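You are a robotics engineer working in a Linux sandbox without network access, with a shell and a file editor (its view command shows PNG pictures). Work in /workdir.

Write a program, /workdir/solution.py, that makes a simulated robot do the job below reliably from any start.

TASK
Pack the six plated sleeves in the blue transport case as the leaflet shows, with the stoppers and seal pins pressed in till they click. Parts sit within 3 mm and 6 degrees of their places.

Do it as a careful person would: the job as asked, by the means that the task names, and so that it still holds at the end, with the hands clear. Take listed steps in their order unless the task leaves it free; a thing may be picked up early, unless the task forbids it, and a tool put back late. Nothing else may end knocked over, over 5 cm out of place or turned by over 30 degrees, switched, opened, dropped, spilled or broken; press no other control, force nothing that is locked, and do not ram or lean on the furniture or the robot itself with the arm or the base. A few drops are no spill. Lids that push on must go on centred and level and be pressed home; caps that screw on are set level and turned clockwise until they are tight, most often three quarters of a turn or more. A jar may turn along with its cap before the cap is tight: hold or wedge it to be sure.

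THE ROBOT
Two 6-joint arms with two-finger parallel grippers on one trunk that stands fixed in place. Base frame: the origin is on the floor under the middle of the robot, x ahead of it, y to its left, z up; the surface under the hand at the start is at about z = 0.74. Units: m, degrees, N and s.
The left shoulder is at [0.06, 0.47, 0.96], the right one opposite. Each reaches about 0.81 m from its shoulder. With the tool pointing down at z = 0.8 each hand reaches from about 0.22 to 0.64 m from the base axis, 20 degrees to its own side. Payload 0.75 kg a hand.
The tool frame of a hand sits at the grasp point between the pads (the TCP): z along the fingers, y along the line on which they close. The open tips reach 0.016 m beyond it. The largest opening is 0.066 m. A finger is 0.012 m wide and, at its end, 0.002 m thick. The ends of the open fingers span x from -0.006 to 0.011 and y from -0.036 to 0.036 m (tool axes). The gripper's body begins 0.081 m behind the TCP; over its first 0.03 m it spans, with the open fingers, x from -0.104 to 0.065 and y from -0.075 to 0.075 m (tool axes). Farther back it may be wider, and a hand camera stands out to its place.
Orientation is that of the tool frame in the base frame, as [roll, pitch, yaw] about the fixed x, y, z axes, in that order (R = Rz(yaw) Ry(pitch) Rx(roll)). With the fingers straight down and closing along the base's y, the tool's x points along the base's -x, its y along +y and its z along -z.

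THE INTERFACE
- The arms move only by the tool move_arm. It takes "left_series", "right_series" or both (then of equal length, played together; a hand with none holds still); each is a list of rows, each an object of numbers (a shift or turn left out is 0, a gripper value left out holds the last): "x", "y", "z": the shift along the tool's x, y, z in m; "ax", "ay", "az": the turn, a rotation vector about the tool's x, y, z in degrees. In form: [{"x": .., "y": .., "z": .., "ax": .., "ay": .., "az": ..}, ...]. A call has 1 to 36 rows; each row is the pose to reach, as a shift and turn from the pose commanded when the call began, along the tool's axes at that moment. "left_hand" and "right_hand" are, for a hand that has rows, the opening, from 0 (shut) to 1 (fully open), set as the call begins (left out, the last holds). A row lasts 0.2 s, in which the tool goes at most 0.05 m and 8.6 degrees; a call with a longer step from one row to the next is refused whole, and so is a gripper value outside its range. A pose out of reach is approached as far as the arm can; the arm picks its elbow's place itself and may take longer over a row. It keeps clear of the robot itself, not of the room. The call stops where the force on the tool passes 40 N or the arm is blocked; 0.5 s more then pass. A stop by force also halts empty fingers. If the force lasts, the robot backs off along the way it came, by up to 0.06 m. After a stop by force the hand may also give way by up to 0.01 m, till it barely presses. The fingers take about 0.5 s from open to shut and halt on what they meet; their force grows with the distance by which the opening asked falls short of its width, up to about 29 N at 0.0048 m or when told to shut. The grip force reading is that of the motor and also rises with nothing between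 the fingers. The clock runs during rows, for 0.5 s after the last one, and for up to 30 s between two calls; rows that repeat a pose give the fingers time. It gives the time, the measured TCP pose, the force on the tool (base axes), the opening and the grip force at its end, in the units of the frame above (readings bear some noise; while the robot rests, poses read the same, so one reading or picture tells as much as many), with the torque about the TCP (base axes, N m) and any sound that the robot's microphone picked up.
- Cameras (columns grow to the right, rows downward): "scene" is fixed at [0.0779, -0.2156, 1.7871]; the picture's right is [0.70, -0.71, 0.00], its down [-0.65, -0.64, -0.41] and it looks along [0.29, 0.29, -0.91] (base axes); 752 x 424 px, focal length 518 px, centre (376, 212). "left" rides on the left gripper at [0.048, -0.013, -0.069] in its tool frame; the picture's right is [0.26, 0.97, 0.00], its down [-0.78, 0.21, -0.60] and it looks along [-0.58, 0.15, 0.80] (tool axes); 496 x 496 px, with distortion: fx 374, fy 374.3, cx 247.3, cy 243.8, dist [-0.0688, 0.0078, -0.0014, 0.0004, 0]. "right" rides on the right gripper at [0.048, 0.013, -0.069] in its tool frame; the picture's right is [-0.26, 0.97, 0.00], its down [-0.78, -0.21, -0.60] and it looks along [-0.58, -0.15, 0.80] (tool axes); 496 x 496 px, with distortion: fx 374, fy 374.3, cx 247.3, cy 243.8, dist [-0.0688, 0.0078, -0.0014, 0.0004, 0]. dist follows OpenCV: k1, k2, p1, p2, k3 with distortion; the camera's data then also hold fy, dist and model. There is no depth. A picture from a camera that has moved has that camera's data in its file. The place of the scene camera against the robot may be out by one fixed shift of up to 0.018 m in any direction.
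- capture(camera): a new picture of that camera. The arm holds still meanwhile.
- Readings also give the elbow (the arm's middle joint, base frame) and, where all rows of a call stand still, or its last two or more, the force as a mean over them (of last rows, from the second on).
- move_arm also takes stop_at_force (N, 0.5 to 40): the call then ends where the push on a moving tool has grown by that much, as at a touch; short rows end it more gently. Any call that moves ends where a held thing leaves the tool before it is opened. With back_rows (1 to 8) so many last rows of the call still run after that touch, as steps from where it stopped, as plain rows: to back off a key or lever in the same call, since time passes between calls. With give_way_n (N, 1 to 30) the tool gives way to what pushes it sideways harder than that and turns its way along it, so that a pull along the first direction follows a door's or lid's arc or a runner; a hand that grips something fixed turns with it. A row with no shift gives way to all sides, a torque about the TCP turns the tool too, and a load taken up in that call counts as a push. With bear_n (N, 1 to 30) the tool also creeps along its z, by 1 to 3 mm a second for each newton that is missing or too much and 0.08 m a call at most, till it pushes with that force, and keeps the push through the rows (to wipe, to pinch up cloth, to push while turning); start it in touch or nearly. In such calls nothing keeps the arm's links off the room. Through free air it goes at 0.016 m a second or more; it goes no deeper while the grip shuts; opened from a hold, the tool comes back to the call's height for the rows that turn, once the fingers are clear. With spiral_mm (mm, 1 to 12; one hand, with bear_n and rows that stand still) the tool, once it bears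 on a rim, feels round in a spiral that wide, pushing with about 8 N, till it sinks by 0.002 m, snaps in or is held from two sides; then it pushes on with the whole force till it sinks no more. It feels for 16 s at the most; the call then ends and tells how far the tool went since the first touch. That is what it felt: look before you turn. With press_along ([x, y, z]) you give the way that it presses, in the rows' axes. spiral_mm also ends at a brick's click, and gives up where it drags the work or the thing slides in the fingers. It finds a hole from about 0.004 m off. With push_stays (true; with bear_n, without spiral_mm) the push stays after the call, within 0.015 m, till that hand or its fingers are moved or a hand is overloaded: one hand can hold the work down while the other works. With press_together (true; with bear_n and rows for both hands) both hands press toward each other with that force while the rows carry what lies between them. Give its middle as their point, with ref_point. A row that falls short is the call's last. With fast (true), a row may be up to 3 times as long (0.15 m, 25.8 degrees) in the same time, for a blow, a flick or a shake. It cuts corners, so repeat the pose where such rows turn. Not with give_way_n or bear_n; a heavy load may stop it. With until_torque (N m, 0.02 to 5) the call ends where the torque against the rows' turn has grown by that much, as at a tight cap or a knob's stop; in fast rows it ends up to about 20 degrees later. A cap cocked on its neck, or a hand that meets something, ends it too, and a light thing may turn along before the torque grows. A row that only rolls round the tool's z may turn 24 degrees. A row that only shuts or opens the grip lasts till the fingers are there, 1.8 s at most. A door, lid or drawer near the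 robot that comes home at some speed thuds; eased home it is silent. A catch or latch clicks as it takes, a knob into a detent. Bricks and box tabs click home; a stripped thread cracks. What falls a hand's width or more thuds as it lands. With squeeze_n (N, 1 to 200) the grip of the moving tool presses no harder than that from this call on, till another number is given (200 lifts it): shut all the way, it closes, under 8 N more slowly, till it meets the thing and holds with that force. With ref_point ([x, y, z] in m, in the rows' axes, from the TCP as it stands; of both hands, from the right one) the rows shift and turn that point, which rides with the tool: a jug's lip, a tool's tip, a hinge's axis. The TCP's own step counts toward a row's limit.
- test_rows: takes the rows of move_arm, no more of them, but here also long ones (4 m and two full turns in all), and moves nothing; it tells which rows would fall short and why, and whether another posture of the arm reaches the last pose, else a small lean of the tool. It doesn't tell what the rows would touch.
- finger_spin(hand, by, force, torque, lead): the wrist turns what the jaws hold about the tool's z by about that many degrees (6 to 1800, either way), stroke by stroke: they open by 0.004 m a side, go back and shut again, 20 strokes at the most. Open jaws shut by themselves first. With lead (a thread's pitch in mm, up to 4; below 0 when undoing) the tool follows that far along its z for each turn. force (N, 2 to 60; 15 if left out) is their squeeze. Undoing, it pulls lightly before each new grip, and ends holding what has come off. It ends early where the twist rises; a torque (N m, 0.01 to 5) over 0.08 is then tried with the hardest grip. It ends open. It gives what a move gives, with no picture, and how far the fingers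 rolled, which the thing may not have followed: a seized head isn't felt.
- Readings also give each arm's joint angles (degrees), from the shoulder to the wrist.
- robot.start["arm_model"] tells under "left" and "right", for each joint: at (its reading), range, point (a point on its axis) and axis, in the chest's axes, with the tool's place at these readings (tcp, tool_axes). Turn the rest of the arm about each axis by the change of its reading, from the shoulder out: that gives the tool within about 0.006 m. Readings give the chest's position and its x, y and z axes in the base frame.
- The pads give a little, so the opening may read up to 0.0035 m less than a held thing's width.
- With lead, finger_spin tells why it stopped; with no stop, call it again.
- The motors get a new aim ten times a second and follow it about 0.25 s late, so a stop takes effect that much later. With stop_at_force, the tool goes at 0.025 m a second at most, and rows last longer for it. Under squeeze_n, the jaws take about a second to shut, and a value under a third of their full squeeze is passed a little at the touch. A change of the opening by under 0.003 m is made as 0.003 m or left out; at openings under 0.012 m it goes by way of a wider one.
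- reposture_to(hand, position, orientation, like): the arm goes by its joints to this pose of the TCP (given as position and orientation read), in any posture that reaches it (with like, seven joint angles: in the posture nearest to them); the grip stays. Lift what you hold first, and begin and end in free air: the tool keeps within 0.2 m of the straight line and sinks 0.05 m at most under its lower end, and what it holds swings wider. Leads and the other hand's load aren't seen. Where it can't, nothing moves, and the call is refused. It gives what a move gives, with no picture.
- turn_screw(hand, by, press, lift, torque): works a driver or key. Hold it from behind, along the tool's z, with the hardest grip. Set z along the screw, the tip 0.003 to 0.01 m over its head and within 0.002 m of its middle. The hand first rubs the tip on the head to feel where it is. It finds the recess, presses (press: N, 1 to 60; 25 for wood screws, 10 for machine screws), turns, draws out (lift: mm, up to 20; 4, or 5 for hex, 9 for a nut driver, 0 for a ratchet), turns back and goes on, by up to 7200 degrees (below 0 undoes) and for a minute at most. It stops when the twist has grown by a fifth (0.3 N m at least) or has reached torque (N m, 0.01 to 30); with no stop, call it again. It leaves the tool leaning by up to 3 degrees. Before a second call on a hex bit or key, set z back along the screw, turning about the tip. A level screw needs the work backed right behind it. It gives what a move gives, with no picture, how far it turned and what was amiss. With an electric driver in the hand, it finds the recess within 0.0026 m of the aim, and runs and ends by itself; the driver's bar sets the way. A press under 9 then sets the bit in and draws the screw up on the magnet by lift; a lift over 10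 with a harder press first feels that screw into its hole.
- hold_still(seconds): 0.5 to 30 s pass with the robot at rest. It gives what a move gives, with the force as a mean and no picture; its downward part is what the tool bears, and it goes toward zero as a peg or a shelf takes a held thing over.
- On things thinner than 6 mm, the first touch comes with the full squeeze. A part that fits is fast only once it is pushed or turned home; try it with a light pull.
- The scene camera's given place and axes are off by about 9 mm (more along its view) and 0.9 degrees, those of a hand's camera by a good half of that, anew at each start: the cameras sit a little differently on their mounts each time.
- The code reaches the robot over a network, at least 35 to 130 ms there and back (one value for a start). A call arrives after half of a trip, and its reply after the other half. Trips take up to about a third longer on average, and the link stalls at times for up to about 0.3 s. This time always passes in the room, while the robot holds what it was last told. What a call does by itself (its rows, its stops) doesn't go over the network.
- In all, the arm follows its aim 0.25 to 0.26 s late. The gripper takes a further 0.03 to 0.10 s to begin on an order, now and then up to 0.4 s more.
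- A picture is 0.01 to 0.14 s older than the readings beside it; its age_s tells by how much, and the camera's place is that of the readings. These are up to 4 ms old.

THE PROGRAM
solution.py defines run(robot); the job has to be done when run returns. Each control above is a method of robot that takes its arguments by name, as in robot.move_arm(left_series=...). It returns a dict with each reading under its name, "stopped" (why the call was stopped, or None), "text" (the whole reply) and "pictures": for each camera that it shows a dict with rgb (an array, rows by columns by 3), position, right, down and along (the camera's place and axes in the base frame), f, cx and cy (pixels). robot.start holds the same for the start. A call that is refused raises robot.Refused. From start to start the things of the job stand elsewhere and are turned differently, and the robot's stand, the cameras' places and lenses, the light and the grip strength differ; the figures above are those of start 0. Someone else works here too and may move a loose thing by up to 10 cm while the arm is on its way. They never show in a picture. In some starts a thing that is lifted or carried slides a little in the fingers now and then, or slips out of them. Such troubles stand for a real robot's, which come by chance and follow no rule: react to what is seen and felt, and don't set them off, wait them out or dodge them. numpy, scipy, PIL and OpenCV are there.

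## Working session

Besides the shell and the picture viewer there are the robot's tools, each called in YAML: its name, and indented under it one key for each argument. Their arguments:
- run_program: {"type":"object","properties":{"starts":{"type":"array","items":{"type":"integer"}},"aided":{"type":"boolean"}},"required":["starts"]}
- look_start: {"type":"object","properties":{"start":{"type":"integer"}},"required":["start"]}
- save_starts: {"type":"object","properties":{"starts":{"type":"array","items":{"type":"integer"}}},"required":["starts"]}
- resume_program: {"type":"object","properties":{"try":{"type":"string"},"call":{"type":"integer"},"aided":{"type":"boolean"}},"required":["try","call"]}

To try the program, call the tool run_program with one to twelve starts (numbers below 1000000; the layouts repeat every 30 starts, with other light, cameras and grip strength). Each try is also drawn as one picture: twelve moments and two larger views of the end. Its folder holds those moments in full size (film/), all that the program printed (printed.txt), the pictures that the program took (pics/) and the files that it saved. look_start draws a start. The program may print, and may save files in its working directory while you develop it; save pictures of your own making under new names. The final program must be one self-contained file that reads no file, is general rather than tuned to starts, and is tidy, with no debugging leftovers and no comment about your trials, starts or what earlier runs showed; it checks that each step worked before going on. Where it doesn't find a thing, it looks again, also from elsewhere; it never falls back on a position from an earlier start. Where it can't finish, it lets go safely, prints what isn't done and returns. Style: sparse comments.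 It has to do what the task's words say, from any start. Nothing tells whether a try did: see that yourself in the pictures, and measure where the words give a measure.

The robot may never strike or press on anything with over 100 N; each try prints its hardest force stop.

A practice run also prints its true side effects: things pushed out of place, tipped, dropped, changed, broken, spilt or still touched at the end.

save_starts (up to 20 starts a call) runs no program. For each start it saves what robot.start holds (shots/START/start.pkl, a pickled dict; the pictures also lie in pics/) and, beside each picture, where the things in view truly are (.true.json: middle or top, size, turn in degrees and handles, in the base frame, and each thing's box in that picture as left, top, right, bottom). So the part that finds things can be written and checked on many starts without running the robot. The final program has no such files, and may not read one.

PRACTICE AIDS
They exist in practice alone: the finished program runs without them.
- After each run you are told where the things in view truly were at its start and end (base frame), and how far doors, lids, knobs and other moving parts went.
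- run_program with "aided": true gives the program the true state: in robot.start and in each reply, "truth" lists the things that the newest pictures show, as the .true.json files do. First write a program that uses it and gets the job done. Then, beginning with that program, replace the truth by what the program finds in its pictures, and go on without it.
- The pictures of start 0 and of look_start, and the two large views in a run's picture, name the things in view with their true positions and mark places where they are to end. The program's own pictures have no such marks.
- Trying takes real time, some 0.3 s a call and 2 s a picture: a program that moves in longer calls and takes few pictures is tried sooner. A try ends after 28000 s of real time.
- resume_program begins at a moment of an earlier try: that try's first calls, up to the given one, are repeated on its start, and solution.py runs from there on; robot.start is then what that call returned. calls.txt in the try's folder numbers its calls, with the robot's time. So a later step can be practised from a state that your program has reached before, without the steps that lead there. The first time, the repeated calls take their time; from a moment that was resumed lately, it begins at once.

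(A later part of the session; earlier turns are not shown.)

```bash
cd /workdir; cat src/e_space.py src/f_scene.py src/g_plan.py
```

```text
# ---------------------------------------------------------------- free space

MARGINS = np.array([1.5, 4, 8, 15]) * MM
CELL, ORIGIN, CELLS = 0.0015, np.array([0.0, -0.8]), (660, 1070)


def wire(solid, step):
    """Points along the edges of a solid with eight corners, ordered as box gives them."""
    pairs = [(i, i | bit) for i in range(8) for bit in (1, 2, 4) if not i & bit]
    return np.vstack([np.linspace(solid[i], solid[j], int(norm(solid[i] - solid[j]) / step) + 2) for i, j in pairs])


BLADE = wire(np.vstack([box((-1.6, 9), (0, 1.9), (16,)), box((-22, 21), (5.7, 26.2), (-41,))]), 4.5) * MM
KNUCKLE = wire(box((-27, 31), (6, 28), (-62, -43)), 15) * MM
BODY = np.vstack([wire(box((-37, 41), 77, (-98, -68)), 20), wire(box((41, 66), 25, (-100, -70)), 25),
                  wire(box((-120, -37), 26, (-150, -92)), 28), wire(box(28, 28, (-230, -100)), 45)]) * MM


def hand_points(width):
    finger = np.vstack([BLADE, KNUCKLE]) + [0, width / 2, 0]
    return np.vstack(mirrored(finger, 1)), BODY


@functools.cache
def skin(shape, step=0.008):
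    """Points that outline a shape closely enough for collision and sight tests."""
    points = []
    for solid in shape.solids + shape.plain:
        low, high = solid.min(0), solid.max(0)
        inside = np.array(grid(*[np.linspace(a, b, int((b - a) / 0.02) + 3)[1:-1] for a, b in zip(low[:2], high)], low[2:3])).T
        points += [wire(solid, step) if len(solid) == 8 else solid, inside]
    points = np.vstack(points)
    return points[np.unique(np.round(points / step * 1.5), axis=0, return_index=True)[1]]


class Terrain:
    """Height maps of the parts, grown by each of the margins."""

    def __init__(self, parts):
        self.maps = np.full((len(MARGINS),) + CELLS, TABLE + 0.0012, np.float32)
        for part in parts:
            if part.patches is None or not np.array_equal(part.patches[0], part.pose):
                part.patches = part.pose.copy(), list(self.patches(part))
            for window, heights in part.patches[1]:
                self.maps[window] = np.maximum(self.maps[window], heights)

    @staticmethod
    def patches(part):
        for solid, planes in zip(part.shape.solids + part.shape.plain, part.shape.planes):
            corners, planes = apply(part.pose, solid), planes @ inv(part.pose)
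            low, high = (np.clip((c[:2] - ORIGIN) / CELL, 0, CELLS).astype(int)
                         for c in (corners.min(0) - 0.022, corners.max(0) + 0.022))
            x, y = (ORIGIN[k] + CELL * np.arange(low[k], high[k], dtype=np.float32) for k in (0, 1))
            top = np.zeros((len(MARGINS), len(x), len(y)), np.float32) + corners[:, 2].max() + MARGINS[:, None, None]
            bottom = np.zeros_like(top)
            for a, b, c, d in planes:
                z = (MARGINS[:, None, None] - a * x[:, None] - b * y - d) / (c if abs(c) > 1e-4 else 1e-4)
                top, bottom = (np.minimum(top, z), bottom) if c > -1e-4 else (top, np.maximum(bottom, z))
            yield np.s_[:, low[0]:high[0], low[1]:high[1]], np.where(top > bottom, top, 0)

    def room(self, poses, points):
        """For each pose, how many of the margins its points keep."""
        P = apply(poses, points)
        i = np.clip(np.round((P[..., :2] - ORIGIN) / CELL).astype(int), 0, np.array(CELLS) - 1)
        return (P[..., 2] > self.maps[:, i[..., 0], i[..., 1]]).all(-1).sum(0)

    def hand_room(self, poses, width):
        fingers, body = hand_points(width)
        room = self.room(poses, body)
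        room = np.where(room > 2, room, 0)
        room[room > 0] = np.minimum(room[room > 0], self.room(poses[room > 0], fingers))
        return room


# ---------------------------------------------------------------- knowing the table

ON_TABLE = spread((10, 10, 0.6), (0.25, 0.25, 15))
UNSEEN = Part(Shape('anything', None, [box((100, 990), 790, (0, 110)), box((670, 990), 790, (0, 280))]), on_table(0, 0))
STAND = Part(Shape('stand', None, [box((0, 205), 790, (0, 85)), *mirrored(box((0, 140), (300, 640), (0, 125)), 1),
                                   *mirrored(box((0, 125), (405, 535), (0, 260)), 1)]), on_table(0, 0))
WANTED = {HOOD: 1, RACK: 1, BLOCK: 1, SLEEVE: 6, STOPPER: 6, PIN: 2}


class Scene:
    """Where things are, and how to move the hands among them."""

    def __init__(self, robot):
        self.robot = robot
        self.arms = [Arm(robot, 'left'), Arm(robot, 'right')]
        self.parts, self.case = [UNSEEN], None
        self.sightings, self.places = [], []

    def all(self, shape):
        return [part for part in self.parts if part.shape is shape]

    def others(self, *parts):
        return [part for part in self.parts if part not in parts and part is not UNSEEN]

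    def terrain(self, *without):
        return Terrain([STAND] + [p for p in self.parts if p not in without and all(p is not arm.load for arm in self.arms)])

    def route(self, arm, T, terrain):
        """Joint angles up, across and down to a pose, no higher than is needed."""
        here = arm.tool()
        points = np.vstack(hand_points(arm.width) + ((apply(arm.grasp, skin(arm.load.shape)),) if arm.load else ()))
        for lift in (0, 0.01, 0.02, 0.035, 0.05, 0.07, 0.1, 0.13, 0.17, 0.22, 0.28):
            top = max(here[2, 3], T[2, 3]) + lift
            up, down = (arm.within_reach(shift(z=np.linspace(0, top - P[2, 3], int((top - P[2, 3]) / 0.015) + 2)) @ P)
                        for P in (here, T))
            span = max(abs(down[-1] - up[-1]) / [3, 3, 4, 6, 6, 7])
            across = up[-1] + np.outer(ease(int(span) + 1), down[-1] - up[-1])
            swept = arm.tool(np.linspace(up[-1], down[-1], 3 * int(span) + 2))
            safe = norm((T - here)[:2, 3]) < 0.09 or apply(swept, points)[..., 2].min() > TABLE + 0.066
            if safe and terrain.room(swept, points).min() == len(MARGINS):
                break
        return [*(up[1:] if top - here[2, 3] > MM else []), *across, *(down[-2::-1] if top - T[2, 3] > MM else [])]

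    def travel(self, arm, T, width=None):
        for other in self.arms:
            if other is not arm and not other.parked:
                self.park(other)
        arm.parked = False
        for _ in range(3):
            if arm.follow(self.route(arm, T, self.terrain()), width=width):
                return
        raise Trouble(f'the {arm.side} arm is blocked')

    def park(self, arm):
        T = shift(*arm.shoulder[:2], 1.0) @ turn('z', -5 * arm.sign) @ shift(0.25) @ aim(0, 0)
        if arm.follow(self.route(arm, T, self.terrain()), learn=arm.in_step) and not arm.in_step:
            arm.sync()
        arm.parked = True

    def see(self, arm, of_fingers=False):
        view = View(arm, self.robot.capture(camera=arm.side)['pictures'][arm.side], of_fingers)
        if arm.load:
            arm.load.pose = arm.tool(view.q) @ arm.grasp
        return view

    def vantages(self, arm, part, turns, distances, width, where=None):
        """Reachable, free tool poses that show a part: poses, shares in sight and distances."""
        points = apply(part.pose if where is None else where, skin(part.shape))
        points = points[::len(points) // 60 + 1]
        k, d, up, side = grid(range(len(turns)), distances, (-0.05, -0.25, -0.42), (-0.2, 0, 0.2))
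        ray = np.c_[side, up, np.ones(len(up))]
        aimed = apply(arm.mount, ray / norm(ray, axis=1, keepdims=True) * d[:, None])
        T = shift(*points.mean(0)) @ pose(turns[k, :3, :3]) @ shift(*-aimed.T)
        keep = arm.slack(arm.joints(T)) > 3
        keep[keep] = self.terrain().hand_room(T[keep], width) == len(MARGINS)
        if arm.load and keep.any():
            keep[keep] = self.terrain().room(T[keep], apply(arm.grasp, skin(arm.load.shape))) == len(MARGINS)
        T, d = T[keep], d[keep]
        local = apply(inv(T), points).reshape(-1, 3)
        C = apply(inv(arm.mount), local)
        shown = (abs(C[:, :2]).max(1) < 0.62 * C[:, 2])
        screens = [Part(Shape('fingers', 'black', [s / MM for s in finger_solids(width)]), np.eye(4))]
        for screen in screens + ([Part(arm.load.shape, arm.grasp)] if arm.load else []):
            shown[shown] = ~blocks(screen, arm.mount[:3, 3], local[shown], 0.001)
        shown = shown.reshape(len(T), len(points))
        best = np.argsort(d - shown.mean(1))[:max(40, len(turns))]
        for i in best:
            for other in self.others(part, arm.load):
                if not (part is self.case and other.packed):
                    shown[i] &= ~blocks(other, apply(T[i] @ arm.mount, np.zeros(3)), points, 0)
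        return T[best], shown[best].mean(1), d[best]

    def facing(self, arm, point):
        return np.degrees(np.arctan2(*(point - arm.shoulder)[1::-1]))

    def tour(self, arm, part, count, distances):
        """Views of a part from postures that differ as much as they can."""
        azimuth, tilt, lean, roll = grid((-30, 0, 30), (-15, 0, 15, 30, 45), (-10, 10), (-80, -40, 0, 40, 80, 130, -130))
        turns = aim(self.facing(arm, part.centre) + azimuth, tilt) @ turn('x', lean) @ turn('z', roll)
        T, shares, _ = self.vantages(arm, part, turns, distances, OPENING)
        T = T[shares >= 0.8 * shares.max(initial=0)]
        q, chosen = arm.joints(T) * [3, 2, 1.5, 1, 1.5, 0.8], [0]
        for _ in range(min(count, len(T)) - 1):
            chosen.append(norm(q[:, None] - q[chosen], axis=2).min(1).argmax())
        for i in sorted(chosen[:len(T)], key=lambda i: q[i, 5]):
            self.travel(arm, T[i])
            yield self.see(arm)

    def overview(self, swing=0):
        views = []
        for arm in self.arms:
            for azimuth, r in ((10, 0.25), (-20, 0.25), (-48, 0.25), (-72, 0.3), (-55, 0.47), (-30, 0.45), (-5, 0.45)):
                self.travel(arm, shift(*arm.shoulder[:2], 1.0) @ turn('z', arm.sign * azimuth + swing / 3) @ shift(r) @ aim(swing, 0), OPENING)
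                views.append(self.see(arm))
        return views

    def learn_hands(self):
        for arm in self.arms:
            self.park(arm)
        for arm in self.arms:
            views = []
            for azimuth, width in ((-20, OPENING), (-5, 0.03), (10, 0.008), (-40, 0.045), (-60, OPENING)):
                self.travel(arm, shift(*arm.shoulder[:2], 0.95) @ turn('z', arm.sign * azimuth) @ shift(0.28) @ aim(0, -10), width)
                views.append((self.see(arm, of_fingers=True), arm.width))
            if not arm.woods or not find_mount(arm, views):
                raise Trouble(f'the {arm.side} camera shows no table or no fingers')

    def sight_case(self, view, where, rough=False):
        """Adds a sighting of the case, if the view gives a good one."""
        others = self.others(self.case)
        if rough:
            signed = (view.score('blue', view.image) * view.free)[::2, ::2].astype(np.float32)
            uv = view.pixels(apply(view.from_world @ where, CASE.solids[0].mean(0)))
            guess = view.guess(CASE, pose(where[:3, :3]), uv, view.paint(CASE.solids, view.from_world @ where, 2).sum(), signed)
            where = guess[1] if guess else where
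        fit = Fit(CASE, where, [view], others, where, spread(15, 4), (20, 10, 5, 3, 3), spread(0, 0))
        if fit.hits > 70 and fit.share > 0.7:
            self.sightings.append(sighting(view, fit, len(self.places) - 1))
            return fit

    def recalibrate(self):
        self.places = calibrate(self.arms, self.sightings, self.places)[0]
        self.case.pose = on_table(*self.places[-1])

    def learn_arms(self):
        def verify(view, where):
            fit = Fit(CASE, where, [view], [], where, spread((20, 20, 12), (3, 3, 10)), (20, 10, 5, 3))
            return fit if fit.hits > 90 and fit.share > 0.7 and abs(fit.pose[2, 3] - TABLE) < 0.04 else None

        for swing in (0, 30, -30):
            views = self.overview(swing)
            self.case = next(search(CASE, views, [], verify), None)
            if self.case:
                break
        else:
            raise Trouble('the case is nowhere to be seen')
        self.places = [[*self.case.pose[:2, 3], yaw_of(self.case.pose)]]
        self.case.pose = on_table(*self.places[0])
        for arm in self.arms[::-1]:
            for view in self.tour(arm, self.case, 12, (0.24, 0.28, 0.33)):
                if self.sight_case(view, self.case.pose, rough=True) and len(self.sightings) % 4 == 0:
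                    self.recalibrate()
            if sum(s[0] is arm for s in self.sightings) < 5:
                raise Trouble(f'the {arm.side} camera does not make out the case')
        self.recalibrate()
        for view in views:
            view.update()
            self.sight_case(view, self.case.pose)
        self.recalibrate()
        for view in views:
            view.update()
        return views

    def find_leaflet(self, views):
        x, y = grid(np.arange(0.5, 0.9, 0.004), np.arange(-0.7, 0.7, 0.004))
        total, count = 0, 0.5
        for view in views:
            uv = view.pixels(apply(view.from_world, np.c_[x, y, np.full(len(x), TABLE)])).reshape(100, -1, 2)
            seen = view.shows(uv)
            total, count = total + seen * view.score('white', sample(view.image, np.clip(uv, 0, 999))), count + seen
        white, best = (total / count).astype(np.float32), (0,)
        for yaw in range(-30, 31):
            u, v, _ = apply(turn('z', -yaw), np.c_[np.array(grid(range(-40, 41), range(-62, 63))).T * 4, np.zeros(81 * 125)]).T
            template = np.where((0 < u) & (abs(v) < 210), 1, -1) * (abs(u) < 24) * (abs(v) < 245)
            match = cv2.filter2D(white, -1, template.reshape(81, 125).astype(np.float32), borderType=cv2.BORDER_CONSTANT)[:75]
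            best = max(best, (match.max(), x[match.argmax()], y[match.argmax()], yaw))
        return [Part(LEAFLET, on_table(*best[1:]))] if best[0] > 500 else []

    def settled_fit(self, shape, where, views, others, doubt=ON_TABLE):
        centre = apply(where, shape.centre)
        views = [v for v in views if norm(v.pose[:3, 3] - centre) < 0.6 and
                 v.shows(v.pixels(apply(v.from_world @ where, shape.corners))).any()]
        views = sorted(views, key=lambda v: norm(v.pose[:3, 3] - centre))[:6]
        return Fit(shape, where, views, others, shift(*centre), doubt) if views else None

    def discover(self, shape, views):
        def verify(_, where):
            fit = self.settled_fit(shape, where, views, self.others())
            return fit if fit and fit.hits >= 16 and fit.share > 0.55 else None

        for part in search(shape, views, self.others(), verify):
            if all(norm(part.centre - other.centre) > 0.012 for other in self.all(shape)):
                self.parts.append(part)

    def find_again(self, part):
        self.parts.remove(part)
        area = Part(Shape('area', None, [box(100, 100, (0, 30))]), on_table(*part.centre[:2]))
        arm = min(self.arms, key=lambda arm: norm(arm.shoulder - part.centre))
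        self.discover(part.shape, list(self.tour(arm, area, 3, (0.28, 0.33))))

    def find_dividers(self, views):
        for rack in self.all(RACK):
            options = []
            for yaw in (0, 180):
                fits = [(shape, self.settled_fit(shape, rack.pose @ turn('z', yaw) @ shift(0, y, 0.008), views, self.others(),
                                                 spread((3, 3, 0.5), (1.5, 1.5, 1))))
                        for shape, y in ((LONG, 0.035), (SHORT, 0), (SHORT, -0.035))]
                options.append([(shape, fit) for shape, fit in fits if fit and fit.hits > 15])
            best = max(options, key=lambda fits: sum(fit.hits - 0.5 * fit.sought for _, fit in fits))
            self.parts += [Part(shape, fit.pose) for shape, fit in best]

    def survey(self):
        self.learn_hands()
        views = self.learn_arms()
        self.parts += [self.case] + self.find_leaflet(views)
        for swing in (30, -30, None):
            for shape, number in WANTED.items():
                if len(self.all(shape)) < number:
                    self.discover(shape, views)
            if swing is None or all(len(self.all(shape)) >= number for shape, number in WANTED.items()):
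                break
            views += self.overview(swing)
        self.find_dividers(views)
        self.parts.remove(UNSEEN)


# ---------------------------------------------------------------- grasps and moves

TIP = np.array([3.7, 0, 16]) * MM
FLOOR = 0.004


class Grips:
    """Ways to hold a shape: tool poses in its frame, their costs, and the turns that leave it the same."""

    def __init__(self, ways, spins, width, opening, rise):
        x, y, z, azimuth, tilt, self.cost = np.array(ways, float).T
        self.poses = shift(x * MM, y * MM, z * MM) @ aim(azimuth, tilt) @ shift(*-TIP)
        self.spins, self.round = turn('z', np.array(spins, float)), len(spins) > 2
        self.width, self.opening, self.rise = width * MM, opening * MM, rise * MM


def sine(degrees):
    return abs(np.sin(np.radians(degrees)))


def steepness(tilt):
    return (tilt / 40) ** 2 + 0.3 * (tilt < 0)


TILTS, ROUND = np.arange(-55, 61, 5), range(0, 360, 10)
GRIPS = {
    CASE: Grips([(x, -45, 29, 0, t, steepness(t) / 2 + abs(x) / 30) for x in (-45, 0, 45) for t in TILTS if t * x > -1500 and t * x < 2100] +
                [(-67.5, y, 29, 90, t, steepness(t) / 2 + 1.5) for y in (-22, 22) for t in TILTS if -800 < t * y < 1100] +
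                [(x, -45, 29, 180, t, steepness(t) / 2 + abs(x) / 30) for x in (-45, 0, 45) for t in TILTS if t * x < 1500 and t * x > -2100] +
                [(-67.5, y, 29, -90, t, steepness(t) / 2 + 1.5) for y in (-22, 22) for t in TILTS if -1100 < t * y < 800],
                (0, 180), 3, 20, 30),
    LONG: Grips([(x, 0, 24, 0, t, steepness(t) + c) for x, c in ((0, 0), (-11, 0), (-34, 0.5), (-44, 1.2), (11, 0.3)) for t in TILTS],
                (0, 180), 3, 18, 50),
    SHORT: Grips([(x, 0, 24, 0, t, steepness(t) + c) for x, c in ((-14, 0), (-20, 0.1), (14, 0.6), (20, 0.7)) for t in TILTS],
                 (0, 180), 3, 18, 50),
    SLEEVE: Grips([(0, 0, 50, 0, t, steepness(t)) for t in TILTS], ROUND, 34, 50, 70),
    STOPPER: Grips([(0, 0, 15 + 4 * sine(t), 0, t, steepness(t)) for t in TILTS], ROUND, 13.4, 30, 30),
    HOOD: Grips([(x, 0, 72 + 4 * sine(t), 0, t, steepness(t) + abs(x) / 15) for x in (0, -18) for t in TILTS], (0, 180), 14.2, 36, 65),
    PIN: Grips([(1.5 * np.sin(np.radians(t)), 0, 24, 0, t, abs(abs(t) - 40) / 30 + 0.3 * (t < 0)) for t in range(-140, 141, 5)],
               ROUND, 17.3, 32, 30),
}


class Move:
    """One arm takes a part with a grasp and puts it at a pose: a goal, or a spot on the way."""

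    def __init__(self, arm, part, grasp, target, goal, cost):
        self.arm, self.part, self.grasp, self.target, self.goal, self.cost = arm, part, grasp, target, goal, cost


def strain(arm, T, width, rise, terrain):
    """How awkward each tool pose is; infinite if it is out of reach or in collision."""
    cost = np.full(T.shape[:-2], np.inf)
    ok = T[..., 2, 2] < -0.45
    q = arm.joints(T[ok])
    reached = (arm.slack(q) > 2) & (arm.slack(arm.joints(shift(z=rise) @ T[ok])) > 0)
    ok[ok], q = reached, q[reached]
    cost[ok] = (np.array([np.inf, 1.5, 0.5, 0.15, 0])[terrain.hand_room(T[ok], width)]
                + (np.maximum(78 - q[:, 2], 0) / 24) ** 2 + (np.maximum(q[:, 1] - 52, 0) / 12) ** 2
                + (np.maximum(32 - q[:, 4], 0) / 14) ** 2 + (q[:, 3] / 70) ** 2 + (q[:, 5] / 150) ** 2)
    return cost


def holds(arm, shape, states, terrain, width):
    """For each pose of a shape and each grasp: the least cost, and the spin that gives it."""
    grips = GRIPS[shape]
    T = np.asarray(states)[:, None, None] @ grips.spins @ grips.poses[:, None]
    level = abs(T[..., 2, 1]) < 0.12
    cost = np.full(level.shape, np.inf)
    cost[level] = strain(arm, T[level], width, grips.rise, terrain)
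    return cost.min(2), cost.argmin(2)


def free_spots(shape, terrain, number, keep_off=None):
    """Resting poses with room around them, spread over the middle of the table."""
    x, y, k = grid(np.arange(0.28, 0.6, 0.02), np.arange(-0.4, 0.41, 0.02), range(len(shape.rests)))
    order = np.argsort(np.hypot(x - 0.38, y / 2) + np.random.default_rng(0).uniform(0, 0.15, len(x)))[:3000]
    T = on_table(x[order], y[order]) @ np.array(shape.rests)[k[order]]
    for ground in (terrain, keep_off) if keep_off else (terrain,):
        T = T[ground.room(shift(z=0.002) @ T, skin(shape)) == len(MARGINS)]
    return list(T[:number])


def plan(arms, part, goals, terrain, extra=None, relays=True):
    """The first move of the cheapest way to bring a part to one of the goals."""
    shape, grips = part.shape, GRIPS[part.shape]
    best = None
    for number in (0, 60) if relays and shape not in (LONG, SHORT) else (0,):
        states = [part.pose, *goals, *(free_spots(shape, terrain, number) if number else [])]
        ends = slice(1, len(goals) + 1)
        tables = [holds(arm, shape, states, terrain, grips.opening) for arm in arms]
        for arm, (cost, spin) in zip(arms, tables):
            cost[ends], spin[ends] = holds(arm, shape, goals, terrain, grips.width + 0.009)
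            cost[ends] += 0 if extra is None else np.array(extra)[:, None]
        queue, done = [(0, 0, ())], set()
        while queue:
            total, i, first = heapq.heappop(queue)
            if 0 < i <= len(goals):
                a, g, j = first
                spins = grips.spins[tables[a][1][[0, j], g]]
                best = Move(arms[a], part, spins[0] @ grips.poses[g], states[j] @ spins[1] @ inv(spins[0]),
                            j - 1 if j <= len(goals) else None, total)
                break
            if i in done:
                continue
            done.add(i)
            for a, (cost, _) in enumerate(tables):
                legs = cost[i] + cost + grips.cost + 3
                for j in np.flatnonzero(np.isfinite(legs.min(1))):
                    heapq.heappush(queue, (total + legs[j].min(), j, first or (a, legs[j].argmin(), j)))
        if best and best.cost < 7:
            break
    return best


def seats(shape):
    """Where the parts of a shape belong, in the frame of the case."""
    cells = [shift(x, y, FLOOR) for x in (-0.045, 0, 0.045) for y in (-0.0225, 0.0225)]
    return {LONG: [shift(z=FLOOR)], SHORT: [shift(x, 0, FLOOR) @ turn('z', 90) for x in (-0.0225, 0.0225)],
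            SLEEVE: cells, STOPPER: [cell @ shift(z=0.0475) for cell in cells], HOOD: [shift(z=0.02)],
            PIN: [shift(x, 0, 0.0087) for x in (-0.097, 0.097)]}[shape]
```

```bash
cd /workdir; cat src/h_work.py src/dev.py src/e10.py src/e11.py rv.py jt.py t12.py ed.py
```

```text
# ---------------------------------------------------------------- handling parts

IN_HAND = spread((1.5, 0.4, 1.5), (1.5, 4, 1.5))
DEPTH = {LONG: 0.036, SHORT: 0.036, SLEEVE: 0.036, STOPPER: 0.0105, HOOD: 0.057, PIN: 0.015}


class Packer(Scene):
    def shift_part(self, part, where):
        """Takes over place and heading from a measured pose; what is packed moves with the case."""
        moved = where @ inv(part.pose)
        x, y, _ = apply(moved, part.centre)
        part.pose = shift(x, y) @ turn('z', yaw_of(moved)) @ shift(*-part.centre[:2]) @ part.pose
        for other in self.parts:
            if other.packed:
                other.pose = self.case.pose @ other.seat

    def locate(self, part, view):
        """The pose of a part as this view has it."""
        upright = part.shape in (SLEEVE, STOPPER, PIN) and lean_of(part.pose) < 20
        lean = 1.2 if part.shape in (LONG, SHORT) else 0.4
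        fit = Fit(part.shape, part.pose, [view], self.others(part), shift(*part.centre),
                  spread((4, 4, 1.5), (lean, lean, 0.01 if upright else 3)), (24, 12, 6, 3, 3), spread(0, 0))
        dbg('   locate', view.n, part.shape.name, fit.hits, fit.sought, pr(twist(fit.change)), 'sd', np.sqrt(np.diag(fit.doubt))[:3] * 1e3)
        if fit.hits < 20 or fit.share < 0.5:
            return None
        self.shift_part(part, fit.pose)
        return fit.pose

    def check_grasp(self, arm, view):
        tool, part = arm.tool(view.q), arm.load
        fit = Fit(part.shape, tool @ arm.grasp, [view], self.others(part), tool @ shift(*TIP), IN_HAND, (16, 8, 4, 3), spread(0, 0))
        dbg('   in hand', view.n, part.shape.name, fit.hits, fit.sought, pr(twist(fit.change)), 'sd', np.sqrt(np.diag(fit.doubt))[:3] * 1e3, np.degrees(np.sqrt(np.diag(fit.doubt))[3:]), 'w', arm.width)
        if fit.hits > 20 and fit.share > 0.5:
            arm.grasp, part.pose = inv(tool) @ fit.pose, fit.pose

    def look_at(self, arm, part, near, width, distances):
        """Goes to where a part shows well, with the hand turned much as at a given pose."""
        tilt, azimuth = grid((0, -12, -24, 12), (0, -20, 20))
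        turns = turn('z', azimuth) @ near @ turn('y', -tilt)
        T, shares, d = self.vantages(arm, part, turns, distances, width)
        if not len(T):
            return None
        away = np.degrees(norm(untwist(inv(T) @ near)[:, 3:], axis=1))
        self.travel(arm, T[np.argmax(shares - d - away / 150)], None if arm.load else width)
        return self.see(arm)

    def pick(self, move):
        arm, part, grips = move.arm, move.part, GRIPS[move.part.shape]
        view = self.look_at(arm, part, part.pose @ move.grasp, grips.opening, 0.13 + part.shape.radius * np.array([0.6, 1.2]))
        if view and self.locate(part, view) is None:
            self.find_again(part)
            raise Trouble('not there')
        T = part.pose @ move.grasp
        above = apply(part.pose, part.shape.corners)[:, 2].max() - apply(T, TIP)[2] + 0.016
        self.travel(arm, shift(z=above) @ T, grips.opening)
        where = self.locate(part, self.see(arm))
        where = part.pose if where is None else where
        T = where @ move.grasp
        arm.line(shift(z=above - 0.008) @ T, 0.008)
        arm.settle(shift(z=above - 0.009) @ T, TIP, (1, 0.8, 1.5), 1)
        arm.line(T, 0.006)
        arm.settle(T, TIP, (0.8, 0.5, 0.8), 1, 3)
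        dbg('   at grasp', pr(inv(T @ shift(*TIP)) @ arm.tool() @ shift(*TIP)), 'q', arm.q)
        arm.grip(0)
        dbg('   gripped', arm.width, arm.squeeze, pr(inv(T @ shift(*TIP)) @ arm.tool() @ shift(*TIP)))
        if not -0.004 < arm.width - grips.width < 0.004 or arm.width < 0.0008:
            raise Trouble('missed')
        slid = untwist(shift(*-TIP) @ inv(arm.tool()) @ where @ move.grasp @ shift(*TIP)) * [not grips.round, 0, 1, 0, 1, 0]
        arm.load, arm.grasp = part, shift(*TIP) @ twist(slid) @ shift(*-TIP) @ inv(move.grasp)
        arm.line(shift(z=0.03) @ arm.tool(), 0.006)
        self.check_grasp(arm, self.see(arm))

    def line_up(self, move, base, offset):
        """Holds the load at an offset from its target, by sight of the part that takes it."""
        arm = move.arm
        seat, planned = (inv(base.pose) @ move.target, move.target @ move.grasp) if base else (None, None)
        target = move.target
        self.travel(arm, target @ offset @ inv(arm.grasp))
        for k in range(4):
            view = self.see(arm)
            self.check_grasp(arm, view)
            where = self.locate(base, view) if base else None
            target = target if where is None else where @ seat
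            if GRIPS[move.part.shape].round and base:
                target = target @ turn('z', yaw_of(inv(target) @ planned @ arm.grasp))
            off = pr(inv(target @ offset) @ arm.load.pose)
            dbg('   off', off)
            if k and abs(off[:2]).max() < 1:
                break
            arm.settle(target @ offset @ inv(arm.grasp), arm.grasp[:3, 3])
        return target

    def put(self, arm, where, free=False, tries=0):
        """Moves the load straight to a pose; gives how far above it it stays."""
        T = where @ inv(arm.grasp)
        arm.line(T, 0.005, learn=free)
        if tries:
            arm.settle(T, arm.grasp[:3, 3], tries=tries)
        dbg('   put', pr(inv(where) @ arm.tool() @ arm.grasp), 'F', arm.force, 'w', arm.width)
        return (arm.tool() @ arm.grasp)[2, 3] - where[2, 3]

    def release(self, arm):
        part, grips = arm.load, GRIPS[arm.load.shape]
        arm.grip(max(grips.width + 0.009, 0.013))
        arm.load = None
        arm.line(shift(z=0.035) @ arm.tool(), 0.006)

    def slot_in(self, move):
        arm, shape = move.arm, move.part.shape
        half = shape.corners[:, 0].max()
        side = np.sign((move.target @ inv(arm.grasp) @ arm.mount - move.target)[:3, 3] @ move.target[:3, 0]) * -1
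        tilt = np.degrees(0.007 / (2 * half))

        def leaning(inward, z, share=1):
            return shift(side * (half - inward), 0, z) @ turn('y', side * tilt * share) @ shift(-side * half)

        target = self.line_up(move, self.case, leaning(0.002, 0.044))
        self.put(arm, target @ leaning(0.002, 0.039), True, 3)
        self.put(arm, target @ leaning(0.002, 0.0335), True)
        self.see(arm)
        self.put(arm, target @ leaning(-0.002, 0.033))
        self.see(arm)
        self.put(arm, target @ leaning(-0.0025, 0.032, 0))
        self.see(arm)
        for z in (0.022, 0.012, 0.004, -0.001):
            self.put(arm, target @ leaning(-0.002, z, 0))
        self.see(arm)
        self.release(arm)
        return target

    def set_in(self, move):
        arm, shape = move.arm, move.part.shape
        depth = DEPTH[shape]
        target = self.line_up(move, self.case, shift(z=depth + 0.009))
        self.put(arm, shift(z=depth + 0.003) @ target, True, 3)
        if shape in (STOPPER, PIN):
            self.put(arm, shift(z=depth - 0.004) @ target)
            self.put(arm, shift(z=0.001) @ target)
            self.see(arm)
            dbg('   click', arm.press(arm.grasp[:3, 3], 30))
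        else:
            self.put(arm, shift(z=0.022 if shape is HOOD else 0.005) @ target, True, 3)
            self.put(arm, shift(z=-0.0015) @ target)
        self.see(arm)
        self.release(arm)
        return target

    def set_down(self, move):
        target = self.line_up(move, None, shift(z=0.015))
        self.put(move.arm, shift(z=-0.0015) @ target)
        self.release(move.arm)
        move.part.pose = target

    def fill(self, shape):
        while True:
            free = [s for s in seats(shape) if all(not p.packed or norm((p.seat - s)[:2, 3]) > 0.015 for p in self.all(shape))]
            if not free:
                return
            mark(self, shape.name)
            if shape is STOPPER:
                free = [min((p.seat for p in self.all(SLEEVE)), key=lambda seat: norm(seat - s)) @ shift(z=0.0475) for s in free]
            goals = [self.case.pose @ s for s in free]
            moves = [plan(self.arms, part, goals, self.terrain(part)) for part in self.all(shape) if not part.packed]
            move = min((m for m in moves if m), key=lambda m: m.cost)
            dbg('  ', move.arm.side, move.part.centre, 'goal', move.goal, 'cost %.1f' % move.cost, 'grasp', pr(move.grasp @ shift(*TIP))[:3], 'tilt %.0f' % (180 - lean_of(move.grasp)))
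            try:
                self.pick(move)
            except Trouble as t:
                dbg('trouble', t)
                continue
            mark(self, 'picked')
            if move.goal is None:
                self.set_down(move)
                continue
            (self.slot_in if shape in (LONG, SHORT) else self.set_in)(move)
            move.part.seat = free[move.goal]
            self.shift_part(self.case, self.case.pose)
            view = self.see(move.arm)
            a, b = self.locate(self.case, view), self.locate(move.part, view)
            if a is not None and b is not None:
                dbg('   seat', pr(inv(a) @ b))
                if shape is SLEEVE:
                    move.part.seat = shift(*(inv(a) @ b)[:2, 3], FLOOR)
                    self.shift_part(self.case, self.case.pose)
            truth(self, shape.name)

import builtins, pickle, time, traceback, io, base64
def dbg(*a):
    with open('out.txt','a') as f: builtins.print(*a,file=f)
np.set_printoptions(precision=2,suppress=True,linewidth=220)
SHAPES={s.name:s for s in(CASE,LONG,SHORT,SLEEVE,STOPPER,HOOD,PIN,RACK,BLOCK,LEAFLET)}
class Recorder:
    def __init__(s,r,n=0): s.r=r; s.start=r.start; s.Refused=r.Refused; s.log=[('start',{},r.start,'')]; s.tag=''; s.n=n; s.marks={}; s.shots=[]; s.t0=time.time()
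    def __getattr__(s,n):
        def f(**k):
            x=getattr(s.r,n)(**k); s.n+=1; s.log.append((n,k,x,s.n)); s.now=x.get('time_s')
            if n=='move_arm':
                odd=[l for l in x['text'].split('\n') if 'reach' in l or not l.startswith(('left','right','chest','time_s'))]
                if x['stopped'] or odd: dbg('   [call %d]'%s.n,x['stopped'],str(odd)[:300])
            return x
        return f
def freeze(o):
    def conv(x):
        if isinstance(x,Shape): return ('S',x.name)
        if isinstance(x,Recorder): return ('R',)
        if isinstance(x,(Part,Arm)):
            k=id(x)
            if k not in table: table[k]=None; table[k]=(type(x).__name__,{a:conv(None if a=='patches' else b) for a,b in vars(x).items()})
            return ('O',k)
        if isinstance(x,np.ndarray): return ('A',x.tolist())
        if isinstance(x,(list,tuple)): return ('L',[conv(y) for y in x])
        if isinstance(x,dict): return ('D',[(conv(a),conv(b)) for a,b in x.items()])
        return ('V',x.item() if isinstance(x,np.generic) else x)
    table={}; return conv(dict(vars(o))),table
def thaw(data,robot):
    top,table=data; made={}
    def conv(x):
        t=x[0]
        if t=='S': return SHAPES[x[1]]
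        if t=='R': return robot
        if t=='O':
            if x[1] not in made:
                c,d=table[x[1]]; made[x[1]]=o=object.__new__(globals()[c]); o.__dict__.update({a:conv(b) for a,b in d.items()})
            return made[x[1]]
        if t=='A': return np.array(x[1])
        if t=='L': return [conv(y) for y in x[1]]
        if t=='D': return {conv(a):conv(b) for a,b in x[1]}
        return x[1]
    o=object.__new__(Packer); o.__dict__.update(conv(top)); return o
def mark(S,text=''):
    S.robot.marks[S.robot.n]=freeze(S); dbg('== call',S.robot.n,'t',getattr(S.robot,'now',0) if 'now' in vars(S.robot) else 0,'real %.0f'%(time.time()-S.robot.t0),text)
_see=Scene.see
def see(S,arm,*a,**k):
    v=_see(S,arm,*a,**k); v.n=S.robot.n
    S.robot.shots.append((S.robot.n,arm.side,freeze(S)) if UNSEEN not in S.parts else (S.robot.n,arm.side,None)); return v
Scene.see=see
def truth(S,*names):
    T=S.robot.capture(camera='scene').get('truth') or []
    T=T['things'] if isinstance(T,dict) else T
    c=[t for t in T if 'case' in t['name']]
    for t in T:
        if c and any(n in t['name'] for n in names):
            d=apply(turn('z',-c[0]['yaw']),np.array(t['centre'])-c[0]['centre'])*1e3
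            if abs(d[:2]).max()<130: dbg('   TRUE',t['name'],d,t['yaw']-c[0]['yaw'],t['foot_top_z'])
def run(robot):
    r=Recorder(robot,RESUME[0] if RESUME else 0)
    try:
        if RESUME: S=thaw(pickle.loads(base64.b64decode(RESUME[1])),r)
        else: S=Packer(r)
        main(S)
    except Exception:
        dbg(traceback.format_exc()); builtins.print(traceback.format_exc()[-500:])
    finally:
        dbg('end real %.0f'%(time.time()-r.t0)); pickle.dump(dict(log=r.log,marks=r.marks,shots=r.shots),open('log.pkl','wb'))
def describe(S):
    for a in S.arms:
        c=a.calibration; d=untwist(inv(a.given_mount)@a.mount)
        dbg(a.side,'off',c[:6],'mount',d[:3]*1e3,np.degrees(d[3:]),'n',sum(s[0] is a for s in S.sightings))
    dbg('  '.join('%s(%.0f %.0f %.0f y%.0f)'%(p.shape.name,*p.centre*1e3,yaw_of(p.pose)) for p in S.parts))
def pr(T): x=untwist(T); return np.r_[x[:3]*1e3,np.degrees(x[3:])].round(1)
def main(S):
    if not RESUME: S.survey(); describe(S)
    for shape in (LONG,SHORT,SLEEVE,STOPPER,HOOD,PIN): S.fill(shape)
    mark(S,'end')
def main(S):
    rng=np.random.default_rng(0); S.parts=[]
    for A in S.arms: S.park(A)
    A=S.arms[1]; base=np.array([45,38.,70,-2,44,3]); A.follow([A.q+(base-A.q)*k for k in ease(20)])
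    c0=base+A.droop(base); E=np.eye(6)
    def up(c,mm): return A.ik(shift(z=mm*MM)@A.fk(c))
    def rep(c):
        A.command=c; A.sync()
    V={'none':lambda c:A.send([c,c,c]),'j6':lambda c:A.send([c+1.2*E[5],c,c]),'j2':lambda c:A.send([c-.25*E[1],c,c]),'j2x2':lambda c:A.send([c-.2*E[1],c+.2*E[1],c-.2*E[1],c,c]),
       'z2':lambda c:A.send([up(c,2),c,c]),'j2big':lambda c:A.send([c-.6*E[1],c,c]),'rep':rep}
    for name,f in V.items():
        for step in (0,.25):
            e=[];d=[];p=[]
            for k in range(10):
                c=c0+step*rng.uniform(-1,1,6)*[0,0,0,1,1,1]; f(c); e.append(A.q-c); d.append(c-c0); p.append((apply(A.fk(A.q),TIP)-apply(A.fk(c),TIP))*1e3)
            e,d,p=map(np.array,(e,d,p)); dbg('%-6s'%name,step,'sd',e.std(0),'tip',p.std(0),'gain',(1+((e-e.mean(0))*(d-d.mean(0))).sum(0)/(d.var(0)*10+1e-9))[3:] if step else '',S.robot.now)
# rv.py run cols scale call...  : overlay of believed state on the pictures
from devtools import *
import glob,sys
exec('\n'.join(open(f).read() for f in sorted(glob.glob('/workdir/src/[a-z]_*.py'))+['/workdir/src/dev.py']))
Scene.see=_see
def dbg(*a): print(*a)
_runs={}
def rundir(run):
    a,*b=str(run).split('_'); return glob.glob('/workdir/runs/%03d_*%s'%(int(a),'start'+b[0] if b else ''))[0]
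def getrun(run):
    if run not in _runs: _runs[run]=pickle.load(open(rundir(run)+'/log.pkl','rb'))
    return _runs[run]
def shot(run,n):
    D=getrun(run); _,side,st=[s for s in D['shots'] if s[0]==n][0]
    S=thaw(st,None); arm=S.arms[side=='right']; x=[l for l in D['log'] if l[3]==n][0][2]
    return S,arm,View(arm,x['pictures'][side])
def draw(run,n,scale=1,raw=False):
    S,arm,v=shot(run,n)
    P=[p for p in S.others() if p.shape is not LEAFLET and apply(v.from_world,p.centre)[2]>0 and norm(p.centre-v.pose[:3,3])<.45]
    im=canvas(v,scale) if raw else overlay(v,P,scale); cv2.putText(im,str(n),(5,20),0,.7,(0,255,0),2); return im
if __name__=='__main__':
    run,cols,scale=sys.argv[1],int(sys.argv[2]),float(sys.argv[3])
    sheet([draw(run,abs(int(n)),1,int(n)<0) for n in sys.argv[4:]],cols,'v/a.png',scale)
from rv import *
def track(run,side,lo,hi):
    D=getrun(run); st=[s for s in D['shots'] if s[2] and s[0]<=lo][-1]; S=thaw(st[2],None); a=S.arms[side=='right']
    cmd=a.fk(a.command); last=None; out=[]; print('lag',a.lag[0],a.lag[1])
    for n,k,x,i in D['log'][1:]:
        if i<=st[0] or i>hi or n!='move_arm' or side+'_series' not in k: continue
        rows=np.array([[r[c] for c in('x','y','z','ax','ay','az')] for r in k[side+'_series']]); rows[:,3:]=np.radians(rows[:,3:])
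        q0,c0=a.q,a.ik(cmd); path=cmd@twist(rows); cmd=path[-1]; a.note(x); c=a.ik(cmd)
        out.append((i,len(rows),c-c0,a.q-q0,c-a.q-a.droop(a.q),a.q,(apply(a.tool(),TIP)-apply(a.tool(q0),TIP))*1e3))
    print('q',a.q); return out
if __name__=='__main__':
  for i,n,dc,dq,e,q,t in track(sys.argv[1],sys.argv[2],int(sys.argv[3]),int(sys.argv[4])):
    f=lambda v:' '.join('%5.2f'%x for x in v)
    print(i,'%2d'%n,'dc',f(dc),'| dq',f(dq),'| lead',f(e),'| tip',t.round(1))
from devtools import *
import time
exec(src('a_geom','b_arm','c_shapes','d_vision','e_space','f_scene','g_plan'))
D='runs/013_start13/'; L=pickle.load(open(D+'log.pkl','rb')); ST=pickle.load(open(D+'state.pkl','rb'))
R=types.SimpleNamespace(start=L[0][2]); S=Scene(R)
SH={s.name:s for s in(CASE,LONG,SHORT,SLEEVE,STOPPER,HOOD,PIN,RACK,BLOCK,LEAFLET)}
a=S.arms[0]; print(a.upper,a.fore,a.hand,a.crank,a.shoulder)
def seatcost(where,show=False):
    case=Part(CASE,where); P=[case]; tot=[]
    for shape in(LONG,SHORT,SLEEVE,STOPPER,HOOD,PIN):
        ter=Terrain([STAND]+P); goals=[where@s for s in seats(shape)]; g=GRIPS[shape]
        c=np.array([(holds(a,shape,goals,ter,g.width+.009)[0]+g.cost) for a in S.arms])
        tot.append(c.min(2))
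        if show: print('  ',shape.name,c.min(2).round(1).tolist(),[[int(round(lean_of(g.poses[k]@turn('x',180)).item())) for k in r] for r in c.argmin(2)])
        P+=[Part(shape,T) for T in goals]
    return tot
if __name__=='__main__':
  for x,y,yaw in((.44,0,90),(.48,0,90),(.52,0,90),(.56,0,90),(.44,0,0),(.5,0,0),(.46,.1,90),(.46,.1,45),(.46,.1,135)):
    t=time.time(); print(x,y,yaw); seatcost(on_table(x,y,yaw),True)
  print(time.time()-t)
def sub(p,*pairs):
    s=open(p).read()
    for a,b in pairs:
        assert a in s,(p,a); s=s.replace(a,b)
    open(p,'w').write(s)
```

```bash
cd /workdir; ls runs; ls runs/018_start0 | head -20; tail -c 7000 runs/018_start0/out.txt; nproc; free -g
```

```text
002_start1
004_start7
005_start11
005_start23
005_start8
006_start11
007_start11
008_start11
009_start5
010_start5
011_start7
012_start7
013_start13
014_start0
015_start0
016_start0
017_start0
017_start5
018_start0
018_start8
019_start0
calls.txt
film
film.png
log.pkl
out.txt
pics
printed.txt
solution.py
   put [-1.9  0.3  1.8  0.1 -0.3  0. ] F [  7.8 -12.9  -4.6] w 0.0165
   [call 802] None ['stops so far: 6, the hardest at 40 N']
   [call 803] None ['stops so far: 6, the hardest at 40 N']
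== call 803 t 1302.0 real 864 seal pin
   right [ 0.35 -0.03  0.75] goal 0 cost 6.2 grasp [ 1.1  0.  24. ] tilt 50
   [call 804] None ['stops so far: 6, the hardest at 40 N']
   [call 805] None ['stops so far: 6, the hardest at 40 N']
   [call 806] None ['stops so far: 6, the hardest at 40 N']
   locate 807 seal pin 54 64 [ 2.6  0.7 -0.8  0.   0.   0.6] sd [0.29 0.32 1.01]
   [call 808] None ['stops so far: 6, the hardest at 40 N']
   locate 809 seal pin 72 72 [ 0.2 -0.  -0.6  0.1  0.   0. ] sd [0.15 0.14 0.72]
   [call 810] None ['stops so far: 6, the hardest at 40 N']
   [call 811] None ['stops so far: 6, the hardest at 40 N']
   [call 812] None ['stops so far: 6, the hardest at 40 N']
   [call 813] None ['stops so far: 6, the hardest at 40 N']
   at grasp [-0.2  0.1 -0.3 -0.1 -0.1 -0. ] q [40.47 47.32 86.52 51.62 50.89 63.45]
   [call 814] None ['stops so far: 6, the hardest at 40 N']
   gripped 0.0162 29.1 [-0.2  0.5 -0.3 -0.2 -0.  -0.5]
   [call 815] None ['stops so far: 6, the hardest at 40 N']
   in hand 816 seal pin 56 62 [-1.2 -0.1  0.8 -0.2  2.9  0.2] sd [0.25 0.19 0.55] [1.24 1.03 1.04] w 0.0162
== call 816 t None real 890 picked
   [call 817] None ['stops so far: 6, the hardest at 40 N']
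   [call 818] None ['stops so far: 6, the hardest at 40 N']
   in hand 819 seal pin 44 61 [-0.2 -0.1  0.6 -0.1 -0.1  0.2] sd [0.29 0.19 0.68] [1.23 1.16 1.06] w 0.0165
   locate 819 case 144 181 [-0.4  0.   0.5 -0.1  0.1  0.4] sd [0.26 0.4  0.49]
   off [ 2.3 -0.2 -0.5  0.  -0.3  0.1]
   [call 820] None ['stops so far: 6, the hardest at 40 N']
   [call 821] None ['stops so far: 6, the hardest at 40 N']
   [call 822] None ['stops so far: 6, the hardest at 40 N']
   [call 823] None ['stops so far: 6, the hardest at 40 N']
   [call 824] None ['stops so far: 6, the hardest at 40 N']
   [call 825] None ['stops so far: 6, the hardest at 40 N']
   in hand 826 seal pin 42 61 [-0.1 -0.1  0.3 -0.1 -0.1  0.1] sd [0.29 0.19 0.67] [1.23 1.14 1.06] w 0.0165
   locate 826 case 146 184 [-0.  -0.1  0.6 -0.   0.1  0. ] sd [0.27 0.41 0.49]
   off [ 1.8 -1.2 -1.7  1.  -0.5 -0.1]
   [call 827] None ['stops so far: 6, the hardest at 40 N']
   [call 828] None ['stops so far: 6, the hardest at 40 N']
   [call 829] None ['stops so far: 6, the hardest at 40 N']
   [call 830] None ['stops so far: 6, the hardest at 40 N']
   [call 831] None ['stops so far: 6, the hardest at 40 N']
   [call 832] None ['stops so far: 6, the hardest at 40 N']
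   in hand 833 seal pin 41 62 [-0.1 -0.   0.2 -0.   0.1  0. ] sd [0.28 0.2  0.64] [1.24 1.07 1.06] w 0.0165
   locate 833 case 149 181 [-0.   0.1  0.5 -0.1  0.1 -0. ] sd [0.24 0.36 0.48]
   off [ 2.3 -1.2 -1.6  0.4 -0.5  0.4]
   [call 834] None ['stops so far: 6, the hardest at 40 N']
   [call 835] None ['stops so far: 6, the hardest at 40 N']
   [call 836] None ['stops so far: 6, the hardest at 40 N']
   [call 837] None ['stops so far: 6, the hardest at 40 N']
   [call 838] None ['stops so far: 6, the hardest at 40 N']
   [call 839] None ['stops so far: 6, the hardest at 40 N']
   in hand 840 seal pin 44 63 [-0.   0.   0.1  0.  -0.  -0. ] sd [0.28 0.2  0.6 ] [1.23 1.07 1.06] w 0.0165
   locate 840 case 148 180 [-0.1  0.2  0.2 -0.   0.1  0. ] sd [0.26 0.38 0.47]
   off [ 1.8 -1.7 -0.2  0.4 -1.   0.5]
   [call 841] None ['stops so far: 6, the hardest at 40 N']
   [call 842] None ['stops so far: 6, the hardest at 40 N']
   [call 843] None ['stops so far: 6, the hardest at 40 N']
   [call 844] None ['stops so far: 6, the hardest at 40 N']
   [call 845] None ['stops so far: 6, the hardest at 40 N']
   [call 846] None ['stops so far: 6, the hardest at 40 N']
   [call 847] None ['stops so far: 6, the hardest at 40 N']
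   [call 848] None ['stops so far: 6, the hardest at 40 N']
   [call 849] None ['stops so far: 6, the hardest at 40 N']
   [call 850] None ['stops so far: 6, the hardest at 40 N']
   put [ 0.  -0.4  0.   0.4  0.  -0.4] F [ 0.9 -0.5  1.6] w 0.0165
   [call 851] None ['stops so far: 6, the hardest at 40 N']
   put [ 0.5 -1.4 -0.8 -0.2 -0.  -0. ] F [-9.  -4.6  2.7] w 0.0165
   [call 852] None ['stops so far: 6, the hardest at 40 N']
   put [ 1.9 -2.5  9.2 -0.1 -0.9 -0.4] F [-3.3 -3.9 12.1] w 0.0165
   [call 854] None ['stops so far: 6, the hardest at 40 N']
      press 2.0 [0.07 0.02 0.  ] [ 0.02 -0.12  0.04] trim [ 0. -0. -0.  0. -0. -0.] F [ 0.2 -0.5 10. ] 0.0165 0
   [call 855] None ['stops so far: 6, the hardest at 40 N']
      press 4.5 [ 0.14 -0.02 -0.16] [ 0.11 -0.05  0.02] trim [-0.    0.01 -0.03 -0.04  0.03  0.12] F [-1.6 -1.4 15.3] 0.0165 0
   [call 856] None ['stops so far: 6, the hardest at 40 N']
      press 7.0 [ 0.23 -0.08 -0.3 ] [ 0.   0.  -0.1] trim [ 0.02 -0.01 -0.05 -0.15  0.    0.27] F [-1.8  0.1 20.1] 0.0165 0
   [call 857] None ['stops so far: 6, the hardest at 40 N']
      press 9.5 [ 0.29 -0.09 -0.4 ] [-0.01  0.06 -0.12] trim [ 0.03  0.01 -0.08 -0.19  0.05  0.27] F [ 1.1  0.3 26.3] 0.0165 0
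   [call 858] None ['stops so far: 6, the hardest at 40 N']
      press 12.0 [ 0.58 -0.12 -0.83] [-0.1  -0.01 -0.3 ] trim [ 0.04  0.   -0.07 -0.21  0.08  0.2 ] F [ 1.7  1.  31.7] 0.0165 0
   [call 859] None ['stops so far: 6, the hardest at 40 N']
      press 14.5 [ 0.55 -2.24 -3.16] [-0.71 -0.56  0.34] trim [ 0.02  0.06 -0.15 -0.24  0.29  0.1 ] F [-4.3 -2.1 35.7] 0.0168 0
   [call 860] None ['stops so far: 6, the hardest at 40 N']
      press 17.0 [ -3.16 -22.88 -38.89] [-3.12  1.41  0.01] trim [ 0.04  0.28 -0.21  0.5   0.47 -0.06] F [ 0.8 -3.4 28.2] 0.0165 0
   [call 861] stopped in row 2 (right hand): the force on the tool passed its limit at 48 N (the readings are from after the stop); the commanded pose is now the measured one ['stops so far: 7, the hardest at 48 N', 'stopped in row 2 (right hand): the force on the tool passed its limit at 48 N (the readings are from after the stop); the commanded pose is now the measured one']
      press 19.5 [ -2.88 -22.12 -38.17] [-2.11  1.51  0.52] trim [ 1.08  1.77 -2.    3.57  0.19 -2.14] F [ 1.2 -0.8  2.5] 0.0165 0
   [call 862] None ['stops so far: 7, the hardest at 48 N']
   click False
   [call 864] None ['stops so far: 7, the hardest at 48 N']
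   [call 865] None ['stops so far: 7, the hardest at 48 N']
   locate 866 case 129 208 [-0.1  2.2  0.5 -0.   0.  -0.6] sd [0.85 0.59 0.47]
   locate 866 seal pin 0 40 [0. 0. 0. 0. 0. 0.] sd [4.  4.  1.5]
== call 867 t None real 1002 seal pin
Traceback (most recent call last):
  File "solution.py", line 1375, in run
    main(S)
    ~~~~^^^
  File "solution.py", line 1388, in main
    for shape in (LONG,SHORT,SLEEVE,STOPPER,HOOD,PIN): S.fill(shape)
                                                       ~~~~~~^^^^^^^
  File "solution.py", line 1289, in fill
    move = min((m for m in moves if m), key=lambda m: m.cost)
ValueError: min() iterable argument is empty

end real 1002
2
               total        used        free      shared  buff/cache   available
Mem:               3           0           3           0           0           3
Swap:              0           0           0
```

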